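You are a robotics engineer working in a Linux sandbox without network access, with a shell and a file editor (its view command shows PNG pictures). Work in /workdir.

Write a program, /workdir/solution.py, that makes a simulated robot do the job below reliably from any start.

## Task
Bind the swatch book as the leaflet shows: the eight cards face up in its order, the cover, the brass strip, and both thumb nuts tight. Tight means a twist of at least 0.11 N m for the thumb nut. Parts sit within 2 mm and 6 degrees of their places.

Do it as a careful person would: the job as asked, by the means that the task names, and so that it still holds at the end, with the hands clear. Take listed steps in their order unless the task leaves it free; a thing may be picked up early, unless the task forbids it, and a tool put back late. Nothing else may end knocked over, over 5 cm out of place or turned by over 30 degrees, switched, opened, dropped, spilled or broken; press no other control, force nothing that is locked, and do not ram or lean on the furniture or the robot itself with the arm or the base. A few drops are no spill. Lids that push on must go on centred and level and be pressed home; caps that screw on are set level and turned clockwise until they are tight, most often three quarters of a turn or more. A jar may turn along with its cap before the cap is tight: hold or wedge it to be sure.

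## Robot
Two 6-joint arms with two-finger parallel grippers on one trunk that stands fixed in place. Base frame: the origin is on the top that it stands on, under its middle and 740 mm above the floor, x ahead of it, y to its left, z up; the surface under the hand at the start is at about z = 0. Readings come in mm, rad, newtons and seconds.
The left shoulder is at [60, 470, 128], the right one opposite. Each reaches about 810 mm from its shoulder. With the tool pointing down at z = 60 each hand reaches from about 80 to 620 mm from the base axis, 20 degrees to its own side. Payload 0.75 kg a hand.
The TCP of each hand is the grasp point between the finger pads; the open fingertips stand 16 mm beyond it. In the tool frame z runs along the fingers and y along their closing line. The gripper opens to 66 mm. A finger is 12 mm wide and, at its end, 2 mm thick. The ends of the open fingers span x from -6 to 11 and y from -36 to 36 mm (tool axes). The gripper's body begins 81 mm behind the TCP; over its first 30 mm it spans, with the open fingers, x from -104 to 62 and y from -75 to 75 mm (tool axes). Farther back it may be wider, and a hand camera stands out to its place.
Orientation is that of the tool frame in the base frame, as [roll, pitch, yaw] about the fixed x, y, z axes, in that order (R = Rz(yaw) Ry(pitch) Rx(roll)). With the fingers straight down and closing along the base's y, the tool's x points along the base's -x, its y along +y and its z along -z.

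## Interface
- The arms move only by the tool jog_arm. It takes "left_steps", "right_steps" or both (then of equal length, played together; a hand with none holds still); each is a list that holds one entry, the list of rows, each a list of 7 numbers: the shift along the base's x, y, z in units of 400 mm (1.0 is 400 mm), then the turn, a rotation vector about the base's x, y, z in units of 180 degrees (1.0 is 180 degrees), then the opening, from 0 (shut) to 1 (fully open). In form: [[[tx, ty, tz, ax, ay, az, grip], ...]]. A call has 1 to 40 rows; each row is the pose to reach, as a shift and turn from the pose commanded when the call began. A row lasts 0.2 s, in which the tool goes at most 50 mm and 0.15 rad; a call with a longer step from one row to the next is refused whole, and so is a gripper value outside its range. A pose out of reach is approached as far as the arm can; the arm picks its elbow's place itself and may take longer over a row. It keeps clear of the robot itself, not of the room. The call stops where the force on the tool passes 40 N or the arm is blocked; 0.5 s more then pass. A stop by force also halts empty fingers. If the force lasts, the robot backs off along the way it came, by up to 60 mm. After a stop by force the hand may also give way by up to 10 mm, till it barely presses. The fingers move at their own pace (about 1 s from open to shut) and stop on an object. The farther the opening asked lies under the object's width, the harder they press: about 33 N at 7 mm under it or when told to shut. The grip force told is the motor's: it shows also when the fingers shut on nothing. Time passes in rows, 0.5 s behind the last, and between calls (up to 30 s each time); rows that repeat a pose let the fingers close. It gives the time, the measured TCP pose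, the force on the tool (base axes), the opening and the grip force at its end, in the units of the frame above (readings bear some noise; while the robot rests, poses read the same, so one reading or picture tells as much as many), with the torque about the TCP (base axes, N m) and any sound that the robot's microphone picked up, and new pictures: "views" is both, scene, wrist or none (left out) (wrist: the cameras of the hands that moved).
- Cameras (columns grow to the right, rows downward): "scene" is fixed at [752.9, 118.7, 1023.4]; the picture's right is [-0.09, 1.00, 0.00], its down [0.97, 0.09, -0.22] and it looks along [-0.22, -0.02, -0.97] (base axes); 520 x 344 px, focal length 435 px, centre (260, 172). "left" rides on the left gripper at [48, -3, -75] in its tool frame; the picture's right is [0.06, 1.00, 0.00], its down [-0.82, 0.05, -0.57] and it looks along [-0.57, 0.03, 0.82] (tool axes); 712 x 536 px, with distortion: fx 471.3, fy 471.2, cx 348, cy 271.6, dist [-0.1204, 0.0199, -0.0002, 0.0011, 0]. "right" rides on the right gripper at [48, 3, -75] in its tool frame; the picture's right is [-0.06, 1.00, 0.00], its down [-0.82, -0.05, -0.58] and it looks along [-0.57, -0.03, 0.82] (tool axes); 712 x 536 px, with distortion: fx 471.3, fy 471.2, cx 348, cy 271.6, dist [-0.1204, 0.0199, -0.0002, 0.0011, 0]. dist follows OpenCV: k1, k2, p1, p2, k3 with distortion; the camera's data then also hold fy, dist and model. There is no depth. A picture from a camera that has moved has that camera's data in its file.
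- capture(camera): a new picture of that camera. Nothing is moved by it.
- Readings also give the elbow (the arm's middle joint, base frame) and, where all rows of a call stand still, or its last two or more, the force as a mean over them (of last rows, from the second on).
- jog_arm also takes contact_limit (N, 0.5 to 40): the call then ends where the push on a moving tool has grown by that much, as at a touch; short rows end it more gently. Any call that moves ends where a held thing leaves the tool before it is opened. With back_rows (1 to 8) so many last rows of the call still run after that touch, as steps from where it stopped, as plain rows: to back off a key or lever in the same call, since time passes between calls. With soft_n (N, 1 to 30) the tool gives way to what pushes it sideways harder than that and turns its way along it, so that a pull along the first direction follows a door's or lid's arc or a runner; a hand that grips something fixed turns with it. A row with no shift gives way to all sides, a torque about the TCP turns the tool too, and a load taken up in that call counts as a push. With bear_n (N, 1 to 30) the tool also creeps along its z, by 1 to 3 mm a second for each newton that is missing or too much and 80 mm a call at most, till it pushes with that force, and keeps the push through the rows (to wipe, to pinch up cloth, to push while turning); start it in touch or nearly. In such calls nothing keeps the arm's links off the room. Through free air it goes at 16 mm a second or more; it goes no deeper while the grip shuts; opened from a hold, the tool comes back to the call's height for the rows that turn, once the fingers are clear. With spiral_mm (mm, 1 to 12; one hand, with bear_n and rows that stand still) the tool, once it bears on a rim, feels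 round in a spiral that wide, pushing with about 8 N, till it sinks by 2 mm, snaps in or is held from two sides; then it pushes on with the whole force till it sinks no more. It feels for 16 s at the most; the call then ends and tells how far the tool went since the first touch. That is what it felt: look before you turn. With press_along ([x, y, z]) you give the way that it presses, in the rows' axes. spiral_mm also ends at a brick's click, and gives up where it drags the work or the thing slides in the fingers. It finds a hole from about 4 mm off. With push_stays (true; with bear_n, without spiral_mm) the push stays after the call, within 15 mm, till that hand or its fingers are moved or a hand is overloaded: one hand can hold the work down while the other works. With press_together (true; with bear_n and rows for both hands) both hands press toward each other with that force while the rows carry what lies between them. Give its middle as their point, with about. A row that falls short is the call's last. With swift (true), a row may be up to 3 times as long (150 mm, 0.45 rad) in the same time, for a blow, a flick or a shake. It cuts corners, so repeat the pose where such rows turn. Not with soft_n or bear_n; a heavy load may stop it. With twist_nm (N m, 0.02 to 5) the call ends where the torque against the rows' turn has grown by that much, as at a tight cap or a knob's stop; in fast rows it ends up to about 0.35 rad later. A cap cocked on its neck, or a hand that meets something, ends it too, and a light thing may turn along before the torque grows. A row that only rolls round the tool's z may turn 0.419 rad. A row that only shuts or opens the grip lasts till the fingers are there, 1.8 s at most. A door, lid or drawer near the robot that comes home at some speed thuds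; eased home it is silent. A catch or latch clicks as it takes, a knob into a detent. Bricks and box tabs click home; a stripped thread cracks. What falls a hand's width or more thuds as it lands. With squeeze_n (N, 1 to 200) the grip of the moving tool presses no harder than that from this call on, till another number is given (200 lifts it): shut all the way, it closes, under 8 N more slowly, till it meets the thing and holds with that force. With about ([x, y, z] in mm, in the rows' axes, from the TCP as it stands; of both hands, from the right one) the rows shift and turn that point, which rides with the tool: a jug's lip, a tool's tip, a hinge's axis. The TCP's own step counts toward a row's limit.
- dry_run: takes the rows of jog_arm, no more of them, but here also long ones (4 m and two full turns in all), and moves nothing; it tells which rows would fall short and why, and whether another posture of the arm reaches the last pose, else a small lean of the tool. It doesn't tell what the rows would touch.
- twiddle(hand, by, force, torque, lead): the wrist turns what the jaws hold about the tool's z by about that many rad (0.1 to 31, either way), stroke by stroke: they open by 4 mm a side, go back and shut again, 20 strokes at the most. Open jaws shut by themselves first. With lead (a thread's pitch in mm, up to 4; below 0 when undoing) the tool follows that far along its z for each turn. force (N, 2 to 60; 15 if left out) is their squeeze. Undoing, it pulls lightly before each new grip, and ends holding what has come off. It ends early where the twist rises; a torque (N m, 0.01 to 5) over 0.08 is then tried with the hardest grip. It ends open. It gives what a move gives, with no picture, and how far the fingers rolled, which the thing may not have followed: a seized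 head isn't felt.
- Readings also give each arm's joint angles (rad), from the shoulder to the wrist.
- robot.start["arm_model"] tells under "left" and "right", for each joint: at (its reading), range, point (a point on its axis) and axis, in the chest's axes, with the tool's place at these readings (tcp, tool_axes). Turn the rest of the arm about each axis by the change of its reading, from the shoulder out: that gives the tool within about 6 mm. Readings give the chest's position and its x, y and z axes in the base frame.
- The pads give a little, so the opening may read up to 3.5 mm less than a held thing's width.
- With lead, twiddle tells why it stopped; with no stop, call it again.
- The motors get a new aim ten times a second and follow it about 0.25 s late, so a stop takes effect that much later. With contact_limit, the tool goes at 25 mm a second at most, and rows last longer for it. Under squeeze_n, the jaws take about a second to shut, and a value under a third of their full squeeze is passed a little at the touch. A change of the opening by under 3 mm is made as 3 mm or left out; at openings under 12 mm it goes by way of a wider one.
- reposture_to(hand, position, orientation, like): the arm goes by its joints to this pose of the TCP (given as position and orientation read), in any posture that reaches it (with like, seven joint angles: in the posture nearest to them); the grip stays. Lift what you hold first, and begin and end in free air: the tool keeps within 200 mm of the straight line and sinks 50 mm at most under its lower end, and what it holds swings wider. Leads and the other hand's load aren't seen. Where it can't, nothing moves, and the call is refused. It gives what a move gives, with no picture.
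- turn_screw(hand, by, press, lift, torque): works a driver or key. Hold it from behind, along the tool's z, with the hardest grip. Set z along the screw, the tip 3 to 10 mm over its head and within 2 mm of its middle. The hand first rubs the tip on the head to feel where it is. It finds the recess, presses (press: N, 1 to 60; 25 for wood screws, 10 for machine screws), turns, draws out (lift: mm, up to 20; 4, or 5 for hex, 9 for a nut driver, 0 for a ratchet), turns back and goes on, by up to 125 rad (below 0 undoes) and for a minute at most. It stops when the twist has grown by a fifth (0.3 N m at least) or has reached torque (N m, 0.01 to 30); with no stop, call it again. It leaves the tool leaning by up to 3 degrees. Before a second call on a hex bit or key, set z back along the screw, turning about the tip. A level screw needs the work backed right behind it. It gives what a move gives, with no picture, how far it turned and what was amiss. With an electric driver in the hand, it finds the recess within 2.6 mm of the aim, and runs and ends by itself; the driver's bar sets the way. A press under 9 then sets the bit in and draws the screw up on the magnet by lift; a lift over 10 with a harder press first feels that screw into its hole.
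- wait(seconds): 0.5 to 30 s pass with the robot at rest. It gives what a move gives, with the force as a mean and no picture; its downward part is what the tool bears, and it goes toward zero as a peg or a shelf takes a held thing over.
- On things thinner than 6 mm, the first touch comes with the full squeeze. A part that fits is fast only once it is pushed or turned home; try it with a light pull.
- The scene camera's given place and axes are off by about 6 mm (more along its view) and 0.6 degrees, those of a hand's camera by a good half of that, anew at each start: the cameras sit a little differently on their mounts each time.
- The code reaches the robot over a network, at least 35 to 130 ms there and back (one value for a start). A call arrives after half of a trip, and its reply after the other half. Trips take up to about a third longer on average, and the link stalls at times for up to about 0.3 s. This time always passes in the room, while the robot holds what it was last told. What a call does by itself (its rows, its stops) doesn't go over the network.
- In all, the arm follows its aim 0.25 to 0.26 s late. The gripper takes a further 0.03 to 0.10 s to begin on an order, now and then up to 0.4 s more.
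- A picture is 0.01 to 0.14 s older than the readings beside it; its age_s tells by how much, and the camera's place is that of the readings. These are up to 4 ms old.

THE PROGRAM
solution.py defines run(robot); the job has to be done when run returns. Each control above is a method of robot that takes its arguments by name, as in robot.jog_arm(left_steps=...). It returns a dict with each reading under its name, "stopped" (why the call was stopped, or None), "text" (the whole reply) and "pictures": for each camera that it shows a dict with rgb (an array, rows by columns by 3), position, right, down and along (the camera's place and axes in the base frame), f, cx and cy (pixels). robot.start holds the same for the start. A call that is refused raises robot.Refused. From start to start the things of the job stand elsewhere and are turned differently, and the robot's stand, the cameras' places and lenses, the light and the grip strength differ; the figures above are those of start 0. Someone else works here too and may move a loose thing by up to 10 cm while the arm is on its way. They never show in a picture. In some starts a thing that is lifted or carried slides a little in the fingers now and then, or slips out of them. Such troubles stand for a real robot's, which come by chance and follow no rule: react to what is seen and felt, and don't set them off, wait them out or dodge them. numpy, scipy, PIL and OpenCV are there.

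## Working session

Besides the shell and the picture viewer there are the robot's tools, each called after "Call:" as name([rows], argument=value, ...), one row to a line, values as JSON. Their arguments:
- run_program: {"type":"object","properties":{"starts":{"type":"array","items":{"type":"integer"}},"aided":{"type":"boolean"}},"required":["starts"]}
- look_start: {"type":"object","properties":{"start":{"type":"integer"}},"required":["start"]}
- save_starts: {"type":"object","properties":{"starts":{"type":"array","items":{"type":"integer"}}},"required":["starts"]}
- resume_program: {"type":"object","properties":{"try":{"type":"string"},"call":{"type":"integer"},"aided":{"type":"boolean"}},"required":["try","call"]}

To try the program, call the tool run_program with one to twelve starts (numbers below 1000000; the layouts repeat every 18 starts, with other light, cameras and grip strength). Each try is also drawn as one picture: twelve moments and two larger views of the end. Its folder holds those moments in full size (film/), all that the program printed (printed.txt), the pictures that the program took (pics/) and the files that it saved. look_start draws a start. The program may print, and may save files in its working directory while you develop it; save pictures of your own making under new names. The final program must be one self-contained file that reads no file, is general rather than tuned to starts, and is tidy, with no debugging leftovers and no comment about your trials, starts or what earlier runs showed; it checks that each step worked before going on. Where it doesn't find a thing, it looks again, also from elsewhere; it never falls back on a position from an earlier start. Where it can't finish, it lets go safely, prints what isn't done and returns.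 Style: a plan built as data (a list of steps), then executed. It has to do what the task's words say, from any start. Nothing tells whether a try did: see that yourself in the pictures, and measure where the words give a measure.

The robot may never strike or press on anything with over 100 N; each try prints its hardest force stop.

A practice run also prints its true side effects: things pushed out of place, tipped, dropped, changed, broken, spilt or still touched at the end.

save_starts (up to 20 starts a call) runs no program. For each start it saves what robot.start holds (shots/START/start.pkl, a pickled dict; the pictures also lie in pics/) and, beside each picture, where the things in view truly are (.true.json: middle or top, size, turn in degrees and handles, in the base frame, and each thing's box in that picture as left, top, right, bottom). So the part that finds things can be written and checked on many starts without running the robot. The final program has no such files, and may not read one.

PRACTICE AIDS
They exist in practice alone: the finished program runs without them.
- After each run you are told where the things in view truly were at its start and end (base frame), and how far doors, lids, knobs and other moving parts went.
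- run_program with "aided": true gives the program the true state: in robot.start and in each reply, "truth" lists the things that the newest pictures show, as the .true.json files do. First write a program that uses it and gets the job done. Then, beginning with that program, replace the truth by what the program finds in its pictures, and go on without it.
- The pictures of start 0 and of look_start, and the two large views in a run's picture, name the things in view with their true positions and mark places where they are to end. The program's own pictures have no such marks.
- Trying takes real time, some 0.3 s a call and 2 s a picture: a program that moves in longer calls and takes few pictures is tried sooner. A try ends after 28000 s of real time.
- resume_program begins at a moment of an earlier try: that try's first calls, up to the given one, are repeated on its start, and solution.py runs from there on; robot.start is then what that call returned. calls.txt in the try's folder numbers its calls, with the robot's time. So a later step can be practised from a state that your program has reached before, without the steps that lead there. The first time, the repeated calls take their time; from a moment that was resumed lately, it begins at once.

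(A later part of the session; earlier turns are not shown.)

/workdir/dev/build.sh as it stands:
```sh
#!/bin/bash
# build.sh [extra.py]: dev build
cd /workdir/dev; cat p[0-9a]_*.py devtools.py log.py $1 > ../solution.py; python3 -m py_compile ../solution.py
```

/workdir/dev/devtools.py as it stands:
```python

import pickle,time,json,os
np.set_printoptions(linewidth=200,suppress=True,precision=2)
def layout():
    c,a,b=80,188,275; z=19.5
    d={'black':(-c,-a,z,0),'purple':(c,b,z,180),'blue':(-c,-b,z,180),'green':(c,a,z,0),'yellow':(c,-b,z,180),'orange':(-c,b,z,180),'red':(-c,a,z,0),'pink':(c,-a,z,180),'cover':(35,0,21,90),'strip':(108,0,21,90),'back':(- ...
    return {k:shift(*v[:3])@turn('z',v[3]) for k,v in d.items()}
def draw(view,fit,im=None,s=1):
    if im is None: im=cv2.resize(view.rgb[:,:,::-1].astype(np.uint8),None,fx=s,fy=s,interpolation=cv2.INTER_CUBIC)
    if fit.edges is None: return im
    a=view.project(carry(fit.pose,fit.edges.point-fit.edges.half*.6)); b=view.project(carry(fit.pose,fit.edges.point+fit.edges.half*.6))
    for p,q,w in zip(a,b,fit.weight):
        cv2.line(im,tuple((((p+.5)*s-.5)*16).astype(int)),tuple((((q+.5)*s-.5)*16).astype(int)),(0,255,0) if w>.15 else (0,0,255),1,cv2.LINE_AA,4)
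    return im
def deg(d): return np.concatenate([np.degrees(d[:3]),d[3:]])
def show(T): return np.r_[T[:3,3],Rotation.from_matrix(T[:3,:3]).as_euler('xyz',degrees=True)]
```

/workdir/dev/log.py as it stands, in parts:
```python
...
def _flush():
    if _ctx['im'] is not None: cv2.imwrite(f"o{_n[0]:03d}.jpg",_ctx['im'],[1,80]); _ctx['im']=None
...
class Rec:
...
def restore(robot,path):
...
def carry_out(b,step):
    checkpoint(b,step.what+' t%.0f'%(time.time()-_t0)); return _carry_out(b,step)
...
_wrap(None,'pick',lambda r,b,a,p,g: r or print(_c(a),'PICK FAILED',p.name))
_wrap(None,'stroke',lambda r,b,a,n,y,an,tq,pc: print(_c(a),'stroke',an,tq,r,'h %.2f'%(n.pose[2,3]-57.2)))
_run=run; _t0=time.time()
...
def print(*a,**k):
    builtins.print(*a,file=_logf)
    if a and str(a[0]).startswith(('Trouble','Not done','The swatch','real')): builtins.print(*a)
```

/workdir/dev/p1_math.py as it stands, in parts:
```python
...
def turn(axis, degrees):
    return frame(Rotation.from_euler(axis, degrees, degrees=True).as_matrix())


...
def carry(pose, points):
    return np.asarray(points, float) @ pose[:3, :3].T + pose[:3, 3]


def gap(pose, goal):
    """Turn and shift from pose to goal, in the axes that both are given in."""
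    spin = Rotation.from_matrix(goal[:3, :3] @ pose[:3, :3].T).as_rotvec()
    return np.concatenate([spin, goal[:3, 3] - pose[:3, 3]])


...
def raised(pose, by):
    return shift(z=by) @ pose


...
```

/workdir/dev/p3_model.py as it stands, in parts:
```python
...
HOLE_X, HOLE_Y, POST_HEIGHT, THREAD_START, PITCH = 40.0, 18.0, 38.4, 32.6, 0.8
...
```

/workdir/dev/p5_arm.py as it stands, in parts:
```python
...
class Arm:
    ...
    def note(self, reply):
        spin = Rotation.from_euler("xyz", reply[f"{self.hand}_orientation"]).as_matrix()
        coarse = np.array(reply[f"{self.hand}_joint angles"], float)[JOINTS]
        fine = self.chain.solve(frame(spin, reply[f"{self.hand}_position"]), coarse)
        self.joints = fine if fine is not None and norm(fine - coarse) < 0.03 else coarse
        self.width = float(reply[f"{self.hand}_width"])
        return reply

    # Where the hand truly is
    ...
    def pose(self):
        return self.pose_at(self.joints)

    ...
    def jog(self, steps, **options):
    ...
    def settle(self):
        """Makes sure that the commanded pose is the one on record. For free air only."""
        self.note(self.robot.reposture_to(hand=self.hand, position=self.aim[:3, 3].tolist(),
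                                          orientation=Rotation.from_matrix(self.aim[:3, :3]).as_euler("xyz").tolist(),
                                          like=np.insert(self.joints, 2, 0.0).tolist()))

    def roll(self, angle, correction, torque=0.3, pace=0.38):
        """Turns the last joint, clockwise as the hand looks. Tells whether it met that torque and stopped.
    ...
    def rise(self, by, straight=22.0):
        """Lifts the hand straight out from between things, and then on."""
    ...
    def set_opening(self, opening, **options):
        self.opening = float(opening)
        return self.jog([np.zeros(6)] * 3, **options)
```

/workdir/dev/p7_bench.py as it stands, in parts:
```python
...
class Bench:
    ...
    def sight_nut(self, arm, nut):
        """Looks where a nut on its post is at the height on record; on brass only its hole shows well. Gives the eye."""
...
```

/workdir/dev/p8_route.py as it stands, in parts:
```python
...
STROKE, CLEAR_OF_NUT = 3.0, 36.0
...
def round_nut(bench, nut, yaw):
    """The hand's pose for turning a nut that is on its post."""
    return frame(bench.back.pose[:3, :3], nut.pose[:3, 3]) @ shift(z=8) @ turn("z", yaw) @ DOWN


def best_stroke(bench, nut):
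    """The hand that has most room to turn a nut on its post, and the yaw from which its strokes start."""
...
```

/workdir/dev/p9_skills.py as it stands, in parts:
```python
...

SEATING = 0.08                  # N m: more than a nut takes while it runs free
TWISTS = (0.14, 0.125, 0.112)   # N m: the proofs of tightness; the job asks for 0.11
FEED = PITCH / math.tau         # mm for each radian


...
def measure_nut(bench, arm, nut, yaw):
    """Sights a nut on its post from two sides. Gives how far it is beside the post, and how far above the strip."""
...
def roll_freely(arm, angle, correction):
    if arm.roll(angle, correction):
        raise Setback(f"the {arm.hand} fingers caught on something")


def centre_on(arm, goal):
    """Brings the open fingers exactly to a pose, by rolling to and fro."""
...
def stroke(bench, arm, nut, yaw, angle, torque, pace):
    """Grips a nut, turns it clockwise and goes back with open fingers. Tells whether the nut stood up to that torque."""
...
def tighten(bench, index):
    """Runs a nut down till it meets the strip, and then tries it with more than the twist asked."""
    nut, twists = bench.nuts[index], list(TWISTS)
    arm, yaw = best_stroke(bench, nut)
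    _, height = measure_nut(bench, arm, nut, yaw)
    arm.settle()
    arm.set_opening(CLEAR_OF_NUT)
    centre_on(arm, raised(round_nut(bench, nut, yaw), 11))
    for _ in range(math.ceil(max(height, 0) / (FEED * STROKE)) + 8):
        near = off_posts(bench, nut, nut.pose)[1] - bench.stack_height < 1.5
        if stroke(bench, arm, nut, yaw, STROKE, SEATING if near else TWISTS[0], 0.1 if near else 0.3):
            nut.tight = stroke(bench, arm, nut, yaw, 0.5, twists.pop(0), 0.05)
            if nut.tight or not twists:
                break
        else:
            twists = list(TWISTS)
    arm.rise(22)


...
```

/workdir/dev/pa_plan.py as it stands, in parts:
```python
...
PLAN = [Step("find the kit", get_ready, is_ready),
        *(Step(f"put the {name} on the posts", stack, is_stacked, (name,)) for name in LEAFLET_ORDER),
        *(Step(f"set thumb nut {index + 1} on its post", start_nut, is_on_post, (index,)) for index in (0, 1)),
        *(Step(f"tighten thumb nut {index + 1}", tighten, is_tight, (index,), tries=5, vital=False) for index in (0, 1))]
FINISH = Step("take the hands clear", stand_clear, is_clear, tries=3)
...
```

```bash
cd /workdir/runs/041_start28; grep -E "^P |STOP|TEXT" log.txt | cut -c1-150
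```

```text
P free+ j6 -15.4 tz 0.120 [-0.02  0.01] F [ 3.4 -4.8  0.4] w 35.6 g 0.0 
P free+ j6 -20.1 tz 0.060 [ 0.03 -0.01] F [ 2.3 -2.9  1.8] w 35.6 g 0.0 
P free+ j6 -25.5 tz 0.110 [-0.01 -0.06] F [ 4.4 -5.2 -0.6] w 35.6 g 0.1 
P free+ j6 -30.2 tz 0.100 [0.02 0.04] F [ 3.6 -3.8  1.3] w 35.6 g 0.0 
P free- j6 -25.7 tz -0.050 [0.02 0.12] F [ 2.5 -2.1  0.7] w 35.6 g 0.1 
P free- j6 -20.5 tz -0.010 [0.07 0.14] F [ 2.1 -1.  -0.1] w 35.6 g 0.1 
P free- j6 -15.8 tz -0.130 [0.13 0.01] F [ 2.9 -2.6  0. ] w 35.6 g 0.2 
P free- j6 -10.8 tz -0.080 [0.01 0.14] F [-1.7  2.1  0.3] w 35.6 g 0.0 
P grip j6 -10.7 tz -0.010 [-0.13  0.  ] F [-2.2  3.5 -0.4] w 18.9 g 22.9 [('brass', 90.0), ('thumb', 93.0)]
P undo j6 -4.5 tz -0.030 [-0.04  0.05] F [-1.2  2.3  0.1] w 18.6 g 22.9 [('brass', 90.0), ('thumb', 94.0)]
P undo j6 1.2 tz -0.140 [-0.06  0.09] F [-2.4  0.8  0.6] w 18.6 g 22.8 [('brass', 90.0), ('thumb', 94.0)]
P undo j6 7.1 tz -0.160 [-0.14  0.05] F [-1.2  1.6  0.5] w 18.6 g 23.0 [('brass', 90.0), ('thumb', 94.0)]
P undo j6 13.3 tz -0.150 [-0.13  0.03] F [-3.   3.6 -0.7] w 18.6 g 22.9 [('brass', 90.0), ('thumb', 98.0)]
P undo j6 19.2 tz -0.150 [0.01 0.16] F [ 1.3 -2.7  1.1] w 18.6 g 22.9 [('brass', 90.0), ('thumb', 104.0)]
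P undo j6 25.3 tz -0.090 [-0.11  0.09] F [-0.6  2.5  0.3] w 18.6 g 23.2 [('brass', 90.0), ('thumb', 110.0)]
P undo j6 31.4 tz -0.090 [-0.08  0.14] F [-2.2  2.1 -0.1] w 18.6 g 23.1 [('brass', 90.0), ('thumb', 116.0)]
P undo j6 37.6 tz -0.110 [-0.11  0.  ] F [-2.1  2.9  0. ] w 18.6 g 23.1 [('brass', 90.0), ('thumb', 122.0)]
P undo j6 43.5 tz -0.100 [0.06 0.18] F [ 2.7 -2.8  1.3] w 18.6 g 23.3 [('brass', 90.0), ('thumb', 128.0)]
P undo j6 49.3 tz -0.080 [0.09 0.22] F [ 2.7 -2.7  0.5] w 18.6 g 23.0 [('brass', 90.0), ('thumb', 134.0)]
P undo j6 55.5 tz -0.100 [0.1  0.15] F [ 2.3 -3.2  1.7] w 18.6 g 23.4 [('brass', 90.0), ('thumb', 140.0)]
P undo j6 61.4 tz -0.070 [0.09 0.05] F [ 1.  -0.7  0.5] w 18.6 g 23.1 [('brass', 90.0), ('thumb', 146.0)]
P undo j6 67.3 tz -0.090 [0.13 0.2 ] F [ 5.8 -6.8  1.4] w 18.6 g 22.9 [('brass', 90.0), ('thumb', 152.0)]
P undo j6 73.5 tz -0.080 [0.12 0.24] F [ 7.  -6.2  4.5] w 18.6 g 23.0 [('brass', 90.0), ('thumb', 158.0)]
P undo j6 79.5 tz -0.080 [0.06 0.13] F [ 2.1 -1.8  0.9] w 18.6 g 23.2 [('brass', 90.0), ('thumb', 164.0)]
P undo j6 85.5 tz -0.100 [-0.01  0.09] F [ 1.7 -0.9  1.1] w 18.6 g 23.0 [('brass', 90.0), ('thumb', 170.0)]
P do j6 81.8 tz 0.120 [-0.06 -0.11] F [-0.5 -0.5 -0.2] w 18.6 g 23.3 [('brass', 90.0), ('thumb', 166.0)]
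P do j6 78.0 tz 0.100 [-0.05 -0.04] F [-1.1 -1.4  0. ] w 18.6 g 22.6 [('brass', 90.0), ('thumb', 162.0)]
P do j6 74.0 tz 0.090 [-0.08 -0.07] F [-4.8  3.7 -1.3] w 18.6 g 22.4 [('brass', 90.0), ('thumb', 158.0)]
P do j6 69.9 tz 0.130 [-0.03 -0.04] F [-0.3 -0.2 -0.5] w 18.6 g 23.0 [('brass', 90.0), ('thumb', 154.0)]
P do j6 65.8 tz 0.170 [-0.15 -0.05] F [ 0.2 -0.7  0. ] w 18.6 g 22.4 [('brass', 90.0), ('thumb', 150.0)]
P do j6 61.9 tz 0.140 [-0.05 -0.04] F [-0.1  0.  -0.1] w 18.6 g 22.8 [('brass', 90.0), ('thumb', 146.0)]
P do j6 58.0 tz 0.080 [-0.07  0.03] F [-0.2  0.4  1. ] w 18.6 g 22.6 [('brass', 90.0), ('thumb', 142.0)]
P do j6 54.0 tz 0.100 [-0.08 -0.07] F [0.3 0.2 0.8] w 18.6 g 23.0 [('brass', 90.0), ('thumb', 138.0)]
P do j6 49.7 tz 0.170 [-0.14  0.  ] F [-3.9  3.6 -0.5] w 18.6 g 23.0 [('brass', 90.0), ('thumb', 134.0)]
P do j6 46.0 tz 0.120 [-0.1  -0.07] F [-2.9  2.9 -0.1] w 18.6 g 22.8 [('brass', 90.0), ('thumb', 130.0)]
P do j6 41.8 tz 0.130 [-0.09 -0.04] F [-3.5  2.5 -0.2] w 18.6 g 22.8 [('brass', 90.0), ('thumb', 126.0)]
P do j6 37.9 tz 0.050 [0.22 0.04] F [ 1.9 -4.7  1.8] w 18.6 g 23.1 [('brass', 90.0), ('thumb', 123.0)]
P do j6 33.8 tz 0.100 [0.08 0.02] F [-0.1 -1.   1. ] w 18.6 g 23.2 [('brass', 90.0), ('thumb', 118.0)]
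P do j6 29.8 tz 0.140 [-0.07 -0.07] F [-4.6  2.9 -0.1] w 18.6 g 23.1 [('brass', 90.0), ('thumb', 114.0)]
P do j6 25.8 tz 0.130 [0.09 0.11] F [-0.4 -2.3  1.7] w 18.6 g 22.8 [('brass', 90.0), ('thumb', 111.0)]
P do j6 22.0 tz 0.160 [-0.08 -0.11] F [-4.   4.3  0.4] w 18.6 g 23.1 [('brass', 90.0), ('thumb', 108.0)]
P do j6 18.1 tz 0.120 [0.16 0.17] F [ 3.2 -3.   2.6] w 18.6 g 23.1 [('brass', 90.0), ('thumb', 107.0)]
P do j6 14.1 tz 0.140 [-0.11 -0.11] F [-4.1  4.1  0.5] w 18.6 g 23.0 [('brass', 90.0), ('thumb', 104.0)]
P do j6 9.8 tz 0.200 [-0.08 -0.08] F [-3.1  3.5 -0.1] w 18.6 g 23.1 [('brass', 90.0), ('thumb', 101.0)]
P do j6 6.0 tz 0.150 [-0.1  -0.08] F [-3.6  3.4 -0.7] w 18.6 g 23.6 [('brass', 90.0), ('thumb', 99.0)]
P do j6 2.0 tz 0.210 [0.19 0.11] F [ 2.9 -1.7  1.9] w 18.6 g 23.2 [('brass', 89.0), ('thumb', 96.0)]
P do j6 -1.8 tz 0.210 [-0.03 -0.07] F [-1.3  1.   0.2] w 18.6 g 23.3 [('brass', 89.0), ('thumb', 94.0)]
P do j6 -6.0 tz 0.230 [0.19 0.14] F [ 2.3 -2.3  1.8] w 18.6 g 23.1 [('brass', 89.0), ('thumb', 92.0)]
P do j6 -9.8 tz 0.210 [0.18 0.14] F [ 2.4 -2.7  2.1] w 18.9 g 22.8 [('brass', 89.0), ('thumb', 91.0)]
P do j6 -14.5 tz 0.130 [ 0.27 -0.05] F [ 0.  -0.1  2. ] w 18.6 g 23.6 [('brass', 90.0), ('thumb', 91.0)]
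P do j6 -18.1 tz 0.200 [0.17 0.11] F [-0.3  0.9  1.9] w 18.4 g 22.8 [('brass', 90.0), ('thumb', 91.0)]
P do j6 -21.8 tz 0.250 [-0.02  0.02] F [-4.7  4.6  0.9] w 18.1 g 23.4 [('brass', 90.0), ('thumb', 91.0)]
P do j6 -25.9 tz 0.220 [-0.03 -0.05] F [-5.8  6.2  0.5] w 18.1 g 22.9 [('brass', 90.0), ('thumb', 91.0)]
P do j6 -30.0 tz 0.210 [0.28 0.19] F [-0.3  0.4  4.3] w 17.6 g 22.8 [('brass', 90.0), ('thumb', 90.0)]
P do j6 -34.6 tz 0.080 [0.33 0.1 ] F [-1.5  1.9  5.2] w 16.7 g 23.0 [('brass', 90.0), ('thumb', 90.0)]
P do j6 -38.6 tz 0.070 [0.29 0.09] F [0.  2.9 4. ] w 16.2 g 23.3 [('brass', 90.0), ('thumb', 91.0)]
P do j6 -42.5 tz 0.050 [0.3  0.08] F [0.2 2.6 3.7] w 15.9 g 22.8 [('brass', 90.0), ('thumb', 91.0)]
P do j6 -46.3 tz 0.130 [0.35 0.12] F [ 2.4 -1.3  4.8] w 15.9 g 22.8 [('brass', 90.0), ('thumb', 90.0)]
P do j6 -50.1 tz 0.220 [ 0.16 -0.07] F [-3.8  6.3  0.1] w 15.9 g 22.4 [('brass', 90.0), ('thumb', 87.0)]
P open j6 -50.4 tz 0.060 [ 0.11 -0.01] F [-4.1  5.1 -1. ] w 35.9 g 0.0 [('brass', 90.0), ('thumb', 87.0)]
```

```bash
cd /workdir/runs; for d in 0[23]*_start* ; do f=$d/log.txt; [ -f $f ] || f=$d/printed.txt; v=$(grep -A1 "centre \[" $f | grep " grip " | awk '{s+=$NF;n++} END{if(n) printf "%.1f(%d)",s/n,n}'); [ -n "$v" ] && echo -n "$d $v $(grep -E 'stroke 0.5' $f | awk '{printf "%s%s ", $5, substr($6,1,1)}') | "; done; echo; ls /workdir/dev | tr '\n' ' '; grep -l twiddle 0*/calls.txt | tr '\n' ' '
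```

```text
027_start0 32.9(13)  | 028_start0 33.0(13)  | 030_start23 32.9(27)  | 030_start24 33.0(26)  | 030_start25 30.0(27)  | 030_start27 24.0(30)  | 033_start20 22.0(30) 0.14T 0.14F 0.125T  | 033_start22 21.0(28) 0.14T 0.14T  | 033_start27 24.1(33) 0.14F 0.14F 0.125T 0.14T  | 039_start28 23.0(30) 0.14F 0.125T 0.14T  | 039_start29 33.0(28) 0.14T 0.14T  | 039_start31 32.0(28) 0.14T 0.14T  | 039_start33 33.0(28) 0.14T 0.14T  | 
bak030 bak032 bak035 bak039 build.sh devtools.py drops.py drops2.py f.pkl g.pkl g2.pkl geo.py lib.py log.py mont.py old p1_math.py p2_vision.py p3_model.py p4_kin.py p5_arm.py p6_survey.py p7_bench.py p8_route.py p9_skills.py pa_plan.py probe.py probe2.py t_br.py t_col.py t_f.py t_hand.py t_nut.py t_nut2.py t_nut3.py t_nut4.py t_nut5.py t_nut6.py t_p1.py t_plan.py t_rec.py t_rest.py t_st.py t_survey.py t_sv.py true.pkl x1.py x10.py x2.py x3.py x4.py x5.py x6.py x7.py x8.py x9.py xr.py xs.py 018_start0/calls.txt 019_start0/calls.txt 020_start0/calls.txt 
```

```bash
cd /workdir; for r in 018 019 020 021 022 023 024 025 026 027 028 029; do d=$(ls -d runs/${r}_* | head -1); echo "== $d $(wc -l < $d/calls.txt)"; cat $d/printed.txt $d/log.txt 2>/dev/null | grep -E "TEXT|twiddle|STOP" | cut -c1-230 | head -4; done; grep -l twiddle dev/x*.py
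```

```text
== runs/018_start0 691
  STOP twiddle the arm has no room for the strokes
  TEXT twiddle ['fingers rolled: 0.052', 'strokes: 3', 'stopped: the arm has no room for the strokes']
  STOP twiddle the arm has no room for the strokes
  TEXT twiddle ['fingers rolled: 0.052', 'strokes: 3', 'stopped: the arm has no room for the strokes']
== runs/019_start0 687
  STOP twiddle the arm has no room for the strokes
  TEXT twiddle ['fingers rolled: 2.845', 'strokes: 5', 'stopped: the arm has no room for the strokes']
  STOP twiddle the arm has no room for the strokes
  TEXT twiddle ['fingers rolled: 0.052', 'strokes: 3', 'stopped: the arm has no room for the strokes']
== runs/020_start0 691
  STOP twiddle the arm has no room for the strokes
  TEXT twiddle ['fingers rolled: 1.868', 'strokes: 6', 'stopped: the arm has no room for the strokes']
  STOP twiddle the arm has no room for the strokes
  TEXT twiddle ['fingers rolled: 0.052', 'strokes: 3', 'stopped: the arm has no room for the strokes']
== runs/021_start0 709
== runs/022_start0 10
== runs/023_start0 711
== runs/024_start0 772
== runs/025_start0 774
  STOP jog_arm stopped in row 14 (left hand): the torque grew by the amount asked; the commanded pose is now the measured one
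== runs/026_start0 796
== runs/027_start0 910
  STOP jog_arm stopped in row 24 (left hand): the torque grew by the amount asked; the commanded pose is now the measured one
  STOP jog_arm stopped in row 5 (left hand): the torque grew by the amount asked; the commanded pose is now the measured one
== runs/028_start0 945
  STOP jog_arm stopped in row 26 (left hand): the torque grew by the amount asked; the commanded pose is now the measured one
  STOP jog_arm stopped in row 5 (left hand): the torque grew by the amount asked; the commanded pose is now the measured one
== runs/029_start20 210
```

```bash
cd /workdir/dev; cat > probe3.py <<'E'

def run(robot):
    b=restore(Rec(robot),'/workdir/runs/039_start28/cp992.pkl'); R=b.robot
    nut=b.nuts[1]
    arm,yaw=best_stroke(b,nut); measure_nut(b,arm,nut,yaw); arm.settle(); arm.set_opening(CLEAR_OF_NUT)
    centre_on(arm,raised(round_nut(b,nut,yaw),11)); b.sight_nut(arm,nut); centre_on(arm,round_nut(b,nut,yaw))
    roll_freely(arm,1.2,np.zeros(6)); yaw-=69
    print([x for x in R.truth if 'nut' in x['name']][0])
    def ang():
        b.sight_nut(arm,nut)
        n=[x['yaw'] for x in R.truth if 'nut' in x['name'] and x['centre'][1]>100]; s=[x['yaw'] for x in R.truth if 'strip' in x['name']]
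        return n[0]-(s[0]-90 if s else 0)
    def go(angle,T,pace,deeper=0,press=0.6):
        centre_on(arm,raised(round_nut(b,nut,yaw),-deeper)); arm.set_opening(0,squeeze_n=200); start=arm.pose; j=arm.joints[5]
        st=arm.roll(angle,np.r_[0,0,0,0,0,-FEED*angle-press],T,pace); w=arm.width; d=gap(start,arm.pose)[3:]
        arm.set_opening(CLEAR_OF_NUT); turned=j-arm.joints[5]
        roll_freely(arm,-turned,np.r_[0,0,0,0,0,press+FEED*(angle-turned)])
        a=ang(); print('P',f'angle {angle} T {T} pace {pace} deeper {deeper}: stop {st} rolled {math.degrees(turned):.0f} w {w} nut {a}',d); return a
    def loosen(a):
        while a<116: a=go(-min(1.0,math.radians(135-a)),0.4,0.2,press=0)
        return a
    a=ang(); print('P start',a)
    for T in (0.06,0.09,0.06,0.09,0.12,0.12,0.14):
        a=loosen(a); a=go(1.1,T,0.03)
    for i in range(4): a=go(0.5,0.22,0.05)
    for i in range(3): a=go(0.5,0.22,0.05,deeper=3)
    for i in range(2): a=go(0.5,0.22,0.25,deeper=3)
    for T in (0.11,0.125,0.14): a=go(0.5,T,0.05,deeper=3)
    arm.rise(22); _flush()
E
./build.sh probe3.py
```

```text
(no output)
```

Call:
resume_program(try="039_start28", call=992, aided=true)

```text
start 28: the program ran to its end; ended at 1994 s after 173 calls; force stops 0; side effects: none; picture: runs/042_start28/film.png
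truly, at the start (base frame, mm): black swatch card middle [380.0, -88.0, 18.0], turned 0.0 degrees; purple swatch card middle [540.0, 375.0, 18.0], turned 180.0 degrees; blue swatch card middle [380.0, -175.0, 18.0], turned 180.0 degrees; green swatch card middle [540.0, 288.0, 18.0], turned 0.0 degrees; yellow swatch card middle [540.0, -175.0, 18.0], turned 180.0 degrees; orange swatch card middle [380.0, 375.0, 18.0], turned 180.0 degrees; red swatch card middle [380.0, 288.0, 18.0], turned 0.0 degrees; pink swatch card middle [540.0, -88.0, 18.0], turned 180.0 degrees; swatch book cover middle [495.0, 100.0, 19.0], turned 90.0 degrees; brass strip middle [568.0, 100.0, 19.0], turned 90.0 degrees; thumb nut middle [577.0, -1.0, 16.0], turned 166.0 degrees; thumb nut middle [440.0, 209.0, 16.0], turned -100.0 degrees; swatch book leaflet middle [189.0, 94.0, 133.0], turned 90.0 degrees; swatch book back middle [385.0, 100.0, 32.0], turned 90.0 degrees; swatch work board middle [460.0, 100.0, 9.0], turned 90.0 degrees
truly, at the end (base frame, mm): purple swatch card middle [385.0, 98.0, 21.0], turned 89.0 degrees; blue swatch card middle [386.0, 99.0, 23.0], turned 89.0 degrees; green swatch card middle [385.0, 99.0, 26.0], turned 89.0 degrees; yellow swatch card middle [386.0, 99.0, 28.0], turned 89.0 degrees; orange swatch card middle [386.0, 100.0, 31.0], turned 89.0 degrees; red swatch card middle [386.0, 99.0, 33.0], turned 89.0 degrees; pink swatch card middle [386.0, 98.0, 36.0], turned 89.0 degrees; swatch book cover middle [386.0, 99.0, 39.0], turned 89.0 degrees; brass strip middle [368.0, 99.0, 43.0], turned 89.0 degrees; thumb nut middle [368.0, 139.0, 51.0], turned 76.0 degrees; thumb nut middle [367.0, 59.0, 51.0], turned -143.0 degrees; swatch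 book back middle [386.0, 99.0, 32.0], turned 89.0 degrees; swatch work board middle [461.0, 99.0, 9.0], turned 90.0 degrees; swatch book leaflet middle [189.0, 94.0, 133.0], turned 90.0 degrees
```

```bash
cd /workdir/runs/042_start28; grep -E "^P |TEXT|^\{" log.txt | cut -c1-250
```

```text
{'name': 'thumb nut', 'centre': [368.0, 139.0, 51.0], 'size': [20.0, 20.0, 13.0], 'yaw': 93.0, 'tilt': 0, 'foot_top_z': [45.0, 58.0]}
P start 93.0
P angle -0.7330382858376184 T 0.4 pace 0.2 deeper 0: stop False rolled -41 w 18.6 nut 135.0 [-0.17 -0.16 -0.01]
P angle 1.1 T 0.06 pace 0.03 deeper 0: stop False rolled 63 w 18.6 nut 97.0 [-0.25 -0.01 -0.1 ]
P angle -0.6632251157578453 T 0.4 pace 0.2 deeper 0: stop False rolled -38 w 18.6 nut 132.0 [-0.14  0.54 -0.08]
P angle 1.1 T 0.09 pace 0.03 deeper 0: stop False rolled 63 w 18.6 nut 96.0 [-0.86 -0.48 -0.41]
P angle -0.6806784082777885 T 0.4 pace 0.2 deeper 0: stop False rolled -39 w 18.6 nut 132.0 [-0.15  0.22 -0.09]
P angle 1.1 T 0.06 pace 0.03 deeper 0: stop False rolled 63 w 18.6 nut 95.0 [ 0.25  0.22 -0.12]
P angle -0.6981317007977318 T 0.4 pace 0.2 deeper 0: stop False rolled -40 w 18.6 nut 133.0 [-0.25 -1.58 -0.11]
P angle 1.1 T 0.09 pace 0.03 deeper 0: stop False rolled 63 w 18.6 nut 97.0 [1.56 0.68 0.31]
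P angle -0.6632251157578453 T 0.4 pace 0.2 deeper 0: stop False rolled -38 w 18.6 nut 132.0 [-0.25 -0.47 -0.01]
P angle 1.1 T 0.12 pace 0.03 deeper 0: stop False rolled 62 w 18.6 nut 96.0 [ 0.32  0.71 -0.19]
P angle -0.6806784082777885 T 0.4 pace 0.2 deeper 0: stop False rolled -39 w 18.6 nut 132.0 [-0.42 -0.27  0.1 ]
P angle 1.1 T 0.12 pace 0.03 deeper 0: stop False rolled 63 w 18.6 nut 95.0 [ 0.01 -0.37  0.09]
P angle -0.6981317007977318 T 0.4 pace 0.2 deeper 0: stop False rolled -40 w 18.6 nut 132.0 [-0.24 -0.38 -0.  ]
P angle 1.1 T 0.14 pace 0.03 deeper 0: stop False rolled 63 w 18.6 nut 95.0 [ 1.18  1.07 -0.19]
P angle 0.5 T 0.22 pace 0.05 deeper 0: stop False rolled 28 w 18.6 nut 92.0 [ 0.26 -0.31 -0.01]
P angle 0.5 T 0.22 pace 0.05 deeper 0: stop False rolled 28 w 18.6 nut 82.0 [ 0.01  1.49 -0.27]
P angle 0.5 T 0.22 pace 0.05 deeper 0: stop False rolled 28 w 18.6 nut 81.0 [-0.34  1.55 -0.16]
P angle 0.5 T 0.22 pace 0.05 deeper 0: stop False rolled 28 w 18.9 nut 79.0 [ 0.46  1.41 -0.26]
P angle 0.5 T 0.22 pace 0.05 deeper 3: stop True rolled 19 w 18.6 nut 79.0 [-0.07  0.56 -0.08]
P angle 0.5 T 0.22 pace 0.05 deeper 3: stop False rolled 28 w 18.9 nut 78.0 [-0.1   2.06 -0.  ]
P angle 0.5 T 0.22 pace 0.05 deeper 3: stop False rolled 29 w 18.9 nut 78.0 [ 0.12  2.16 -0.31]
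P angle 0.5 T 0.22 pace 0.25 deeper 3: stop False rolled 29 w 18.9 nut 78.0 [ 0.28 -0.63  0.14]
P angle 0.5 T 0.22 pace 0.25 deeper 3: stop False rolled 29 w 18.9 nut 78.0 [-0.43 -0.07 -0.12]
P angle 0.5 T 0.11 pace 0.05 deeper 3: stop True rolled 20 w 18.6 nut 77.0 [ 0.2  -0.33  0.27]
P angle 0.5 T 0.125 pace 0.05 deeper 3: stop False rolled 29 w 18.9 nut 77.0 [ 0.58 -1.13  0.04]
P angle 0.5 T 0.14 pace 0.05 deeper 3: stop True rolled 25 w 18.9 nut 77.0 [ 0.56 -0.78 -0.26]
```

```bash
cd /workdir/dev; cat > probe4.py <<'E'

def run(robot):
    b=restore(Rec(robot),'/workdir/runs/039_start28/cp992.pkl'); R=b.robot
    nut=b.nuts[1]
    arm,yaw=best_stroke(b,nut); measure_nut(b,arm,nut,yaw); arm.settle(); arm.set_opening(CLEAR_OF_NUT)
    centre_on(arm,raised(round_nut(b,nut,yaw),11)); b.sight_nut(arm,nut); centre_on(arm,round_nut(b,nut,yaw))
    H=arm.hand
    def ang():
        b.sight_nut(arm,nut)
        n=[x['yaw'] for x in R.truth if 'nut' in x['name'] and x['centre'][1]>100]; s=[x['yaw'] for x in R.truth if 'strip' in x['name']]
        return n[0]-(s[0]-90 if s else 0)
    allr=[]
    def step(d,n=5):
        g=gap(arm.aim,arm.aim@turn('z',d)); r=[arm.jog([g])]+[R.wait(seconds=0.5) for _ in range(n)]
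        t=[x[H+'_wrist_torque'][2] for x in r]; allr.append(t); return np.mean(t)
    def series(tag,d,count,n=5):
        del allr[:]; out=[];ws=[]; j=arm.joints[5]
        for i in range(count): out.append(step(d,n)); ws.append(arm.width)
        print('P',tag,np.round(np.array(out)*100).astype(int),'w',np.round((np.array(ws)-18)*10).astype(int),'byread',np.round(np.mean(allr,0)*100).astype(int),'sd %.3f'%np.mean(np.std(allr,1,ddof=1)))
        return j-arm.joints[5]
    t=series('free',3,8); r=R.wait(seconds=3); print('P text',r['text'][:900].replace('\n',' | ')); roll_freely(arm,-t,np.zeros(6))
    for k,(d,c) in enumerate([(3,12),(3,12),(6,8),(6,8),(12,4),(12,4),(3,12)]):
        centre_on(arm,round_nut(b,nut,yaw)); arm.set_opening(0,squeeze_n=200)
        t=series(f'grip d{d}',d,c); arm.set_opening(CLEAR_OF_NUT); roll_freely(arm,-t,np.zeros(6)); print('P nut',ang())
    t=series('free',3,8)
    arm.rise(22); _flush()
E
./build.sh probe4.py
```

```text
(no output)
```

Call:
resume_program(try="039_start28", call=992, aided=true)

```text
start 28: the program ran to its end; ended at 2196 s after 516 calls; force stops 0; side effects: none; picture: runs/043_start28/film.png
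truly, at the start (base frame, mm): black swatch card middle [380.0, -88.0, 18.0], turned 0.0 degrees; purple swatch card middle [540.0, 375.0, 18.0], turned 180.0 degrees; blue swatch card middle [380.0, -175.0, 18.0], turned 180.0 degrees; green swatch card middle [540.0, 288.0, 18.0], turned 0.0 degrees; yellow swatch card middle [540.0, -175.0, 18.0], turned 180.0 degrees; orange swatch card middle [380.0, 375.0, 18.0], turned 180.0 degrees; red swatch card middle [380.0, 288.0, 18.0], turned 0.0 degrees; pink swatch card middle [540.0, -88.0, 18.0], turned 180.0 degrees; swatch book cover middle [495.0, 100.0, 19.0], turned 90.0 degrees; brass strip middle [568.0, 100.0, 19.0], turned 90.0 degrees; thumb nut middle [577.0, -1.0, 16.0], turned 166.0 degrees; thumb nut middle [440.0, 209.0, 16.0], turned -100.0 degrees; swatch book leaflet middle [189.0, 94.0, 133.0], turned 90.0 degrees; swatch book back middle [385.0, 100.0, 32.0], turned 90.0 degrees; swatch work board middle [460.0, 100.0, 9.0], turned 90.0 degrees
truly, at the end (base frame, mm): black swatch card middle [390.0, 96.0, 18.0], turned 89.0 degrees; purple swatch card middle [389.0, 96.0, 21.0], turned 89.0 degrees; blue swatch card middle [389.0, 97.0, 23.0], turned 89.0 degrees; green swatch card middle [389.0, 97.0, 26.0], turned 89.0 degrees; yellow swatch card middle [390.0, 97.0, 28.0], turned 89.0 degrees; orange swatch card middle [390.0, 98.0, 31.0], turned 89.0 degrees; red swatch card middle [390.0, 97.0, 33.0], turned 89.0 degrees; pink swatch card middle [390.0, 96.0, 36.0], turned 89.0 degrees; swatch book cover middle [390.0, 97.0, 39.0], turned 89.0 degrees; brass strip middle [372.0, 97.0, 43.0], turned 89.0 degrees; thumb nut middle [372.0, 137.0, 51.0], turned 76.0 degrees; thumb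 nut middle [371.0, 57.0, 51.0], turned -142.0 degrees; swatch book back middle [389.0, 97.0, 32.0], turned 89.0 degrees; swatch work board middle [464.0, 97.0, 9.0], turned 90.0 degrees; swatch book leaflet middle [189.0, 94.0, 133.0], turned 90.0 degrees
```

```bash
cd /workdir/runs/043_start28; grep -E "^P |TEXT|^\{" log.txt | cut -c1-950
```

```text
P free [10 10 10 10 11  9 10 10] w [176 176 176 176 176 176 176 176] byread [10 10 11 11  9 10] sd 0.020
P text clock: 1736.0 | left_position: [366.7, 139.6, 64.8] | left_orientation: [-3.117, -0.017, -3.037] | left_force: [1.8, -2.7, 0.9] | left_mean force: [2.42, -2.99, 0.71] | left_wrist_torque: [0.1, 0.03, 0.09] | left_width: 35.6 | left_grip_force: 0.1 | left_joint angles: [0.81, 0.403, 0.0, 1.566, 0.031, 1.166, 0.902] | left_elbow: [178.9, 345.2, 380.9] | right_position: [381.4, -471.0, 186.3] | right_orientation: [-3.131, -0.002, 3.107] | right_force: [1.4, -0.5, -0.6] | right_mean force: [-0.02, 0.04, -0.01] | right_wrist_torque: [-0.03, -0.05, -0.01] | right_width: 65.9 | right_grip_force: 0.0 | right_joint angles: [0.003, -0.112, 0.0, 1.84, -0.01, 1.417, 0.04] | right_elbow: [85.9, -469.9, 433.0] | chest position: [0.0, -0.1, 128.0] | chest axes: [[1.0, 0.0, 0.0], [0.0, 1.0, 0.0], [0.0, 0.0, 1.0]]
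P grip d3 [14 12 18 19 20 20 21 20 19 21 15 17] w [9 6 6 6 6 6 6 9 9 9 9 9] byread [22 19 17 17 18 16] sd 0.032
P nut 88.0
P grip d3 [16 16 14 14 13 19 20 21 20 25 10 15] w [9 9 9 6 6 6 6 6 9 9 6 4] byread [21 18 16 16 15 16] sd 0.034
P nut 85.0
P grip d6 [17 -1 18 17 19 16 16 27] w [9 6 6 6 9 6 1 4] byread [21 16 15 15 14 16] sd 0.039
P nut 83.0
P grip d6 [13 10 14 24 19 19 17 26] w [9 9 6 6 6 6 4 4] byread [24 18 18 16 16 15] sd 0.038
P nut 81.0
P grip d12 [13 17 18 25] w [9 6 6 4] byread [25 20 17 17 15 15] sd 0.040
P nut 80.0
P grip d12 [ 3 25 19 23] w [9 6 9 4] byread [26 16 15 16 15 17] sd 0.046
P nut 79.0
P grip d3 [17 16 13 13 10 14 16 19 17 15 19 18] w [9 9 9 9 6 6 6 6 6 9 9 9] byread [21 16 15 14 15 12] sd 0.034
P nut 77.0
P free [7 9 8 8 8 8 6 8] w [179 179 179 179 179 179 179 179] byread [9 8 8 8 9 6] sd 0.017
```

```bash
cd /workdir/dev; python3 - <<'E'
def sub(f,a,b):
    s=open(f).read(); assert s.count(a)==1,(f,a,s.count(a)); open(f,'w').write(s.replace(a,b))
sub('p5_arm.py','''        self.width = float(reply[f"{self.hand}_width"])
''','''        self.width = float(reply[f"{self.hand}_width"])
        self.torque = float(reply[f"{self.hand}_wrist_torque"][2])
''')
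E
cat > probe5.py <<'E'

def run(robot):
    b=restore(Rec(robot),'/workdir/runs/039_start28/cp992.pkl'); R=b.robot
    nut=b.nuts[1]
    arm,yaw=best_stroke(b,nut); measure_nut(b,arm,nut,yaw); arm.settle(); arm.set_opening(CLEAR_OF_NUT)
    centre_on(arm,raised(round_nut(b,nut,yaw),11)); b.sight_nut(arm,nut); centre_on(arm,round_nut(b,nut,yaw))
    roll_freely(arm,1.2,np.zeros(6)); yaw-=69
    def ang():
        b.sight_nut(arm,nut)
        n=[x['yaw'] for x in R.truth if 'nut' in x['name'] and x['centre'][1]>100]; s=[x['yaw'] for x in R.truth if 'strip' in x['name']]
        return n[0]-(s[0]-90 if s else 0)
    def go(angle,T,pace,press=0.6):
        centre_on(arm,round_nut(b,nut,yaw))
        roll_freely(arm,0.3,np.zeros(6)); free=arm.torque; roll_freely(arm,-0.3,np.zeros(6))
        arm.set_opening(0,squeeze_n=200); start=arm.pose; j=arm.joints[5]
        st=arm.roll(angle,np.r_[0,0,0,0,0,-FEED*angle-press],T,pace); w=arm.width; d=gap(start,arm.pose)[3:]; tz=arm.torque
        arm.set_opening(CLEAR_OF_NUT); turned=j-arm.joints[5]
        roll_freely(arm,-turned,np.r_[0,0,0,0,0,press+FEED*(angle-turned)])
        a=ang(); print('P',f'angle {angle:.2f} T {T} pace {pace}: stop {st} rolled {math.degrees(turned):.0f} free {free} tz {tz} w {w} nut {a}',d); return a
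    def loosen(a):
        while a<122: a=go(-min(1.1,math.radians(145-a)),0.6,0.3,press=0)
        return a
    a=ang()
    for angle,pace in ((0.5,0.125),(0.5,0.25),(0.8,0.4),(0.4,0.4)):
        a=loosen(a); a=go(1.1,0.08,0.1)
        for i in range(4): a=go(angle,0.6,pace)
    arm.rise(22); _flush()
E
./build.sh probe5.py
```

```text
(no output)
```

Call:
resume_program(try="039_start28", call=992, aided=true)

```text
start 28: the program crashed; ended at 1905 s after 194 calls; force stops 0; side effects: swatch nut is still touched; picture: runs/044_start28/film.png
truly, at the start (base frame, mm): black swatch card middle [380.0, -88.0, 18.0], turned 0.0 degrees; purple swatch card middle [540.0, 375.0, 18.0], turned 180.0 degrees; blue swatch card middle [380.0, -175.0, 18.0], turned 180.0 degrees; green swatch card middle [540.0, 288.0, 18.0], turned 0.0 degrees; yellow swatch card middle [540.0, -175.0, 18.0], turned 180.0 degrees; orange swatch card middle [380.0, 375.0, 18.0], turned 180.0 degrees; red swatch card middle [380.0, 288.0, 18.0], turned 0.0 degrees; pink swatch card middle [540.0, -88.0, 18.0], turned 180.0 degrees; swatch book cover middle [495.0, 100.0, 19.0], turned 90.0 degrees; brass strip middle [568.0, 100.0, 19.0], turned 90.0 degrees; thumb nut middle [577.0, -1.0, 16.0], turned 166.0 degrees; thumb nut middle [440.0, 209.0, 16.0], turned -100.0 degrees; swatch book leaflet middle [189.0, 94.0, 133.0], turned 90.0 degrees; swatch book back middle [385.0, 100.0, 32.0], turned 90.0 degrees; swatch work board middle [460.0, 100.0, 9.0], turned 90.0 degrees
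truly, at the end (base frame, mm): black swatch card middle [388.0, 99.0, 18.0], turned 90.0 degrees; purple swatch card middle [387.0, 98.0, 21.0], turned 90.0 degrees; blue swatch card middle [387.0, 99.0, 23.0], turned 90.0 degrees; green swatch card middle [387.0, 99.0, 26.0], turned 90.0 degrees; yellow swatch card middle [388.0, 99.0, 28.0], turned 90.0 degrees; orange swatch card middle [388.0, 100.0, 31.0], turned 90.0 degrees; red swatch card middle [388.0, 99.0, 33.0], turned 90.0 degrees; pink swatch card middle [387.0, 98.0, 36.0], turned 90.0 degrees; swatch book cover middle [388.0, 99.0, 39.0], turned 90.0 degrees; brass strip middle [370.0, 99.0, 43.0], turned 90.0 degrees; thumb nut middle [369.0, 139.0, 51.0], turned 80.0 degrees; thumb nut middle [369.0, 59.0, 51.0], turned -142.0 degrees; swatch book back middle [387.0, 99.0, 32.0], turned 90.0 degrees; swatch work board middle [461.0, 99.0, 9.0], turned 90.0 degrees; swatch book leaflet middle [189.0, 94.0, 133.0], turned 90.0 degrees
Traceback (most recent call last):
  File "solution.py", line 2126, in run
    a=loosen(a); a=go(1.1,0.08,0.1)
  File "solution.py", line 2122, in loosen
    while a<122: a=go(-min(1.1,math.radians(145-a)),0.6,0.3,press=0)
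                   ~~^^^^^^^^^^^^^^^^^^^^^^^^^^^^^^^^^^^^^^^^^^^^^^^
  File "solution.py", line 2117, in go
    st=arm.roll(angle,np.r_[0,0,0,0,0,-FEED*angle-press],T,pace); w=arm.width; d=gap(start,arm.pose)[3:]; tz=arm.torque
  File "solution.py", line 2023, in w
    r=f(*a,**k)
  File "solution.py", line 804, in roll
    self.jog([gap(self.aim, start @ turn("z", math.degrees(angle))) for angle in angles], twist_nm=torque)
    ~~~~~~~~^^^^^^^^^^^^^^^^^^^^^^^^^^^^^^^^^^^^^^^^^^^^^^^^^^^^^^^^^^^^^^^^^^^^^^^^^^^^^^^^^^^^^^^^^^^^^^
  File "solution.py", line 785, in jog
    raise Setback(f"the {self.hand} arm was stopped: {reply['stopped']}")
<run_path>.Setback: the left arm was stopped: stopped in row 5 (left hand): the held thing left the tool; the commanded pose is now the measured one
```

```bash
cd /workdir/runs/044_start28; grep -E "^P |TEXT|^\{" log.txt | cut -c1-250
```

```text
P angle -0.91 T 0.6 pace 0.3: stop False rolled -52 free 0.08 tz -0.11 w 18.6 nut 144.0 [-0.33 -1.21 -0.03]
P angle 1.10 T 0.08 pace 0.1: stop True rolled 51 free 0.09 tz -0.09 w 18.6 nut 104.0 [0.89 0.   0.49]
P angle 0.50 T 0.6 pace 0.125: stop False rolled 29 free 0.09 tz 0.14 w 18.6 nut 97.0 [ 0.63 -0.87 -0.03]
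P angle 0.50 T 0.6 pace 0.125: stop False rolled 29 free 0.07 tz 0.18 w 18.6 nut 84.0 [-0.26  2.09 -0.11]
P angle 0.50 T 0.6 pace 0.125: stop False rolled 29 free 0.08 tz 0.2 w 18.9 nut 83.0 [ 1.22 -2.27  0.04]
P angle 0.50 T 0.6 pace 0.125: stop False rolled 29 free 0.02 tz 0.14 w 18.9 nut 83.0 [ 1.79 -2.36  0.  ]
P angle -1.08 T 0.6 pace 0.3: stop False rolled -62 free 0.07 tz -0.1 w 18.6 nut 122.0 [-1.85 -0.84  0.57]
P angle 1.10 T 0.08 pace 0.1: stop True rolled 26 free 0.05 tz 0.14 w 18.6 nut 100.0 [1.38 0.36 0.02]
P angle 0.50 T 0.6 pace 0.25: stop False rolled 29 free 0.08 tz 0.13 w 18.9 nut 87.0 [-0.06 -0.32  0.04]
P angle 0.50 T 0.6 pace 0.25: stop False rolled 29 free 0.06 tz 0.12 w 18.9 nut 86.0 [ 0.24 -1.13 -0.07]
P angle 0.50 T 0.6 pace 0.25: stop False rolled 29 free 0.07 tz 0.16 w 18.9 nut 86.0 [ 0.46 -1.56 -0.16]
P angle 0.50 T 0.6 pace 0.25: stop False rolled 29 free 0.0 tz 0.15 w 19.2 nut 85.0 [ 0.62 -1.56 -0.19]
P angle -1.05 T 0.6 pace 0.3: stop False rolled -60 free 0.06 tz -0.15 w 18.6 nut 123.0 [-0.81 -0.7   0.27]
P angle 1.10 T 0.08 pace 0.1: stop True rolled 26 free 0.08 tz 0.0 w 18.6 nut 101.0 [1.16 0.39 0.15]
P angle 0.80 T 0.6 pace 0.4: stop False rolled 46 free 0.05 tz 0.23 w 18.1 nut 78.0 [1.28 3.13 0.04]
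P angle 0.80 T 0.6 pace 0.4: stop False rolled 46 free 0.05 tz 0.09 w 18.6 nut 78.0 [-0.49 -0.22 -0.17]
P angle 0.80 T 0.6 pace 0.4: stop False rolled 47 free 0.07 tz 0.06 w 18.9 nut 77.0 [ 0.28 -1.63 -0.09]
P angle 0.80 T 0.6 pace 0.4: stop False rolled 47 free 0.05 tz 0.1 w 18.9 nut 78.0 [ 0.33 -0.24  0.02]
```

```bash
cd /workdir/dev; python3 - <<'E'
def sub(f,a,b):
    s=open(f).read(); assert s.count(a)==1,(f,a,s.count(a)); open(f,'w').write(s.replace(a,b))
sub('p5_arm.py','''        self.torque = float(reply[f"{self.hand}_wrist_torque"][2])
''','')
sub('p9_skills.py','''SEATING = 0.08                  # N m: more than a nut takes while it runs free
TWISTS = (0.14, 0.125, 0.112)   # N m: the proofs of tightness; the job asks for 0.11
FEED = PITCH / math.tau         # mm for each radian
''','''SEATING = 0.08              # N m: more than a nut takes while it runs free
FEED = PITCH / math.tau     # mm for each radian
TWISTS = (0.2, 0.2, 0.17, 0.15, 0.135, 0.125, 0.115, 0.115)     # N m, falling for a grip that slips; the job asks for 0.11
''')
sub('p9_skills.py','''    """Runs a nut down till it meets the strip, and then tries it with more than the twist asked."""
    nut, twists = bench.nuts[index], list(TWISTS)
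''','''    """Runs a nut down till it meets the strip. Then it has to stand up twice to more than the twist asked."""
    nut = bench.nuts[index]
''')
sub('p9_skills.py','''        if stroke(bench, arm, nut, yaw, STROKE, SEATING if near else TWISTS[0], 0.1 if near else 0.3):
            nut.tight = stroke(bench, arm, nut, yaw, 0.5, twists.pop(0), 0.05)
            if nut.tight or not twists:
                break
        else:
            twists = list(TWISTS)
''','''        if stroke(bench, arm, nut, yaw, STROKE, *((SEATING, 0.1) if near else (0.14, 0.3))):
            stops = itertools.accumulate(stroke(bench, arm, nut, yaw, 0.7, torque, 0.14) for torque in TWISTS)
            nut.tight = 2 in stops
            break
''')
sub('log.py',"'h %.2f'%(n.pose[2,3]-57.2)))","'h %.2f'%(n.pose[2,3]-57.2),'before:',[x['yaw'] for x in b.robot.truth or [] if 'nut' in x['name'] and abs(carry(inverse(a.board),x['centre'])[1]-n.pose[1,3])<20]))")
E
cat > probe6.py <<'E'

def run(robot):
    b=restore(Rec(robot),'/workdir/runs/039_start28/cp992.pkl')
    for rep in range(2):
      for nut in b.nuts:
        arm,yaw=best_stroke(b,nut); measure_nut(b,arm,nut,yaw); arm.settle(); arm.set_opening(CLEAR_OF_NUT)
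        centre_on(arm,raised(round_nut(b,nut,yaw),11)); b.sight_nut(arm,nut); centre_on(arm,round_nut(b,nut,yaw))
        roll_freely(arm,1.0,np.zeros(6)); y=yaw-57
        for i in range(2+rep):
            b.sight_nut(arm,nut); centre_on(arm,round_nut(b,nut,y)); arm.set_opening(0,squeeze_n=200)
            try: arm.roll(-0.9,np.zeros(6),0.6,0.3)
            except Setback as e: print(e)
            arm.set_opening(CLEAR_OF_NUT); roll_freely(arm,0.9,np.zeros(6))
        arm.rise(22); nut.tight=False
      for step in PLAN[13:]+[FINISH]: print('RESULT',carry_out(b,step))
      b.robot.capture(camera='scene'); print('END',[x['yaw'] for x in b.robot.truth if 'nut' in x['name']])
    _flush()
E
./build.sh probe6.py
```

```text
(no output)
```

Call:
resume_program(try="039_start28", call=992, aided=true)

```text
start 28: the program ran to its end; ended at 4450 s after 1761 calls; force stops 0; side effects: none; picture: runs/045_start28/film.png
truly, at the start (base frame, mm): black swatch card middle [380.0, -88.0, 18.0], turned 0.0 degrees; purple swatch card middle [540.0, 375.0, 18.0], turned 180.0 degrees; blue swatch card middle [380.0, -175.0, 18.0], turned 180.0 degrees; green swatch card middle [540.0, 288.0, 18.0], turned 0.0 degrees; yellow swatch card middle [540.0, -175.0, 18.0], turned 180.0 degrees; orange swatch card middle [380.0, 375.0, 18.0], turned 180.0 degrees; red swatch card middle [380.0, 288.0, 18.0], turned 0.0 degrees; pink swatch card middle [540.0, -88.0, 18.0], turned 180.0 degrees; swatch book cover middle [495.0, 100.0, 19.0], turned 90.0 degrees; brass strip middle [568.0, 100.0, 19.0], turned 90.0 degrees; thumb nut middle [577.0, -1.0, 16.0], turned 166.0 degrees; thumb nut middle [440.0, 209.0, 16.0], turned -100.0 degrees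; swatch book leaflet middle [189.0, 94.0, 133.0], turned 90.0 degrees; swatch book back middle [385.0, 100.0, 32.0], turned 90.0 degrees; swatch work board middle [460.0, 100.0, 9.0], turned 90.0 degrees
truly, at the end (base frame, mm): black swatch card middle [402.0, 84.0, 18.0], turned 91.0 degrees; purple swatch card middle [401.0, 83.0, 21.0], turned 91.0 degrees; blue swatch card middle [401.0, 84.0, 23.0], turned 91.0 degrees; green swatch card middle [401.0, 85.0, 26.0], turned 91.0 degrees; yellow swatch card middle [402.0, 84.0, 28.0], turned 91.0 degrees; orange swatch card middle [402.0, 85.0, 31.0], turned 91.0 degrees; red swatch card middle [402.0, 84.0, 33.0], turned 91.0 degrees; pink swatch card middle [401.0, 84.0, 36.0], turned 91.0 degrees; swatch book cover middle [402.0, 85.0, 39.0], turned 91.0 degrees; brass strip middle [384.0, 83.0, 43.0], turned 91.0 degrees; thumb nut middle [382.0, 124.0, 51.0], turned 71.0 degrees; thumb nut middle [384.0, 44.0, 51.0], turned -159.0 degrees; swatch book back middle [401.0, 84.0, 32.0], turned 91.0 degrees; swatch work board middle [475.0, 86.0, 9.0], turned 91.0 degrees; swatch book leaflet middle [189.0, 94.0, 133.0], turned 90.0 degrees
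Trouble with 'tighten thumb nut 1': the first thumb nut is not on its post
Trouble with 'tighten thumb nut 1': it does not pass its check
Trouble with 'tighten thumb nut 1': it does not pass its check
Trouble with 'tighten thumb nut 1': it does not pass its check
Trouble with 'tighten thumb nut 1': it does not pass its check
Trouble with 'tighten thumb nut 2': it does not pass its check
Trouble with 'tighten thumb nut 2': it does not pass its check
Trouble with 'tighten thumb nut 1': it does not pass its check
Trouble with 'tighten thumb nut 1': it does not pass its check
Trouble with 'tighten thumb nut 1': it does not pass its check
Trouble with 'tighten thumb nut 1': it does not pass its check
Trouble with 'tighten thumb nut 1': it does not pass its check
Trouble with 'tighten thumb nut 2': it does not pass its check
Trouble with 'tighten thumb nut 2': it does not pass its check
Trouble with 'tighten thumb nut 2': it does not pass its check
Trouble with 'tighten thumb nut 2': it does not pass its check
Trouble with 'tighten thumb nut 2': it does not pass its check
```

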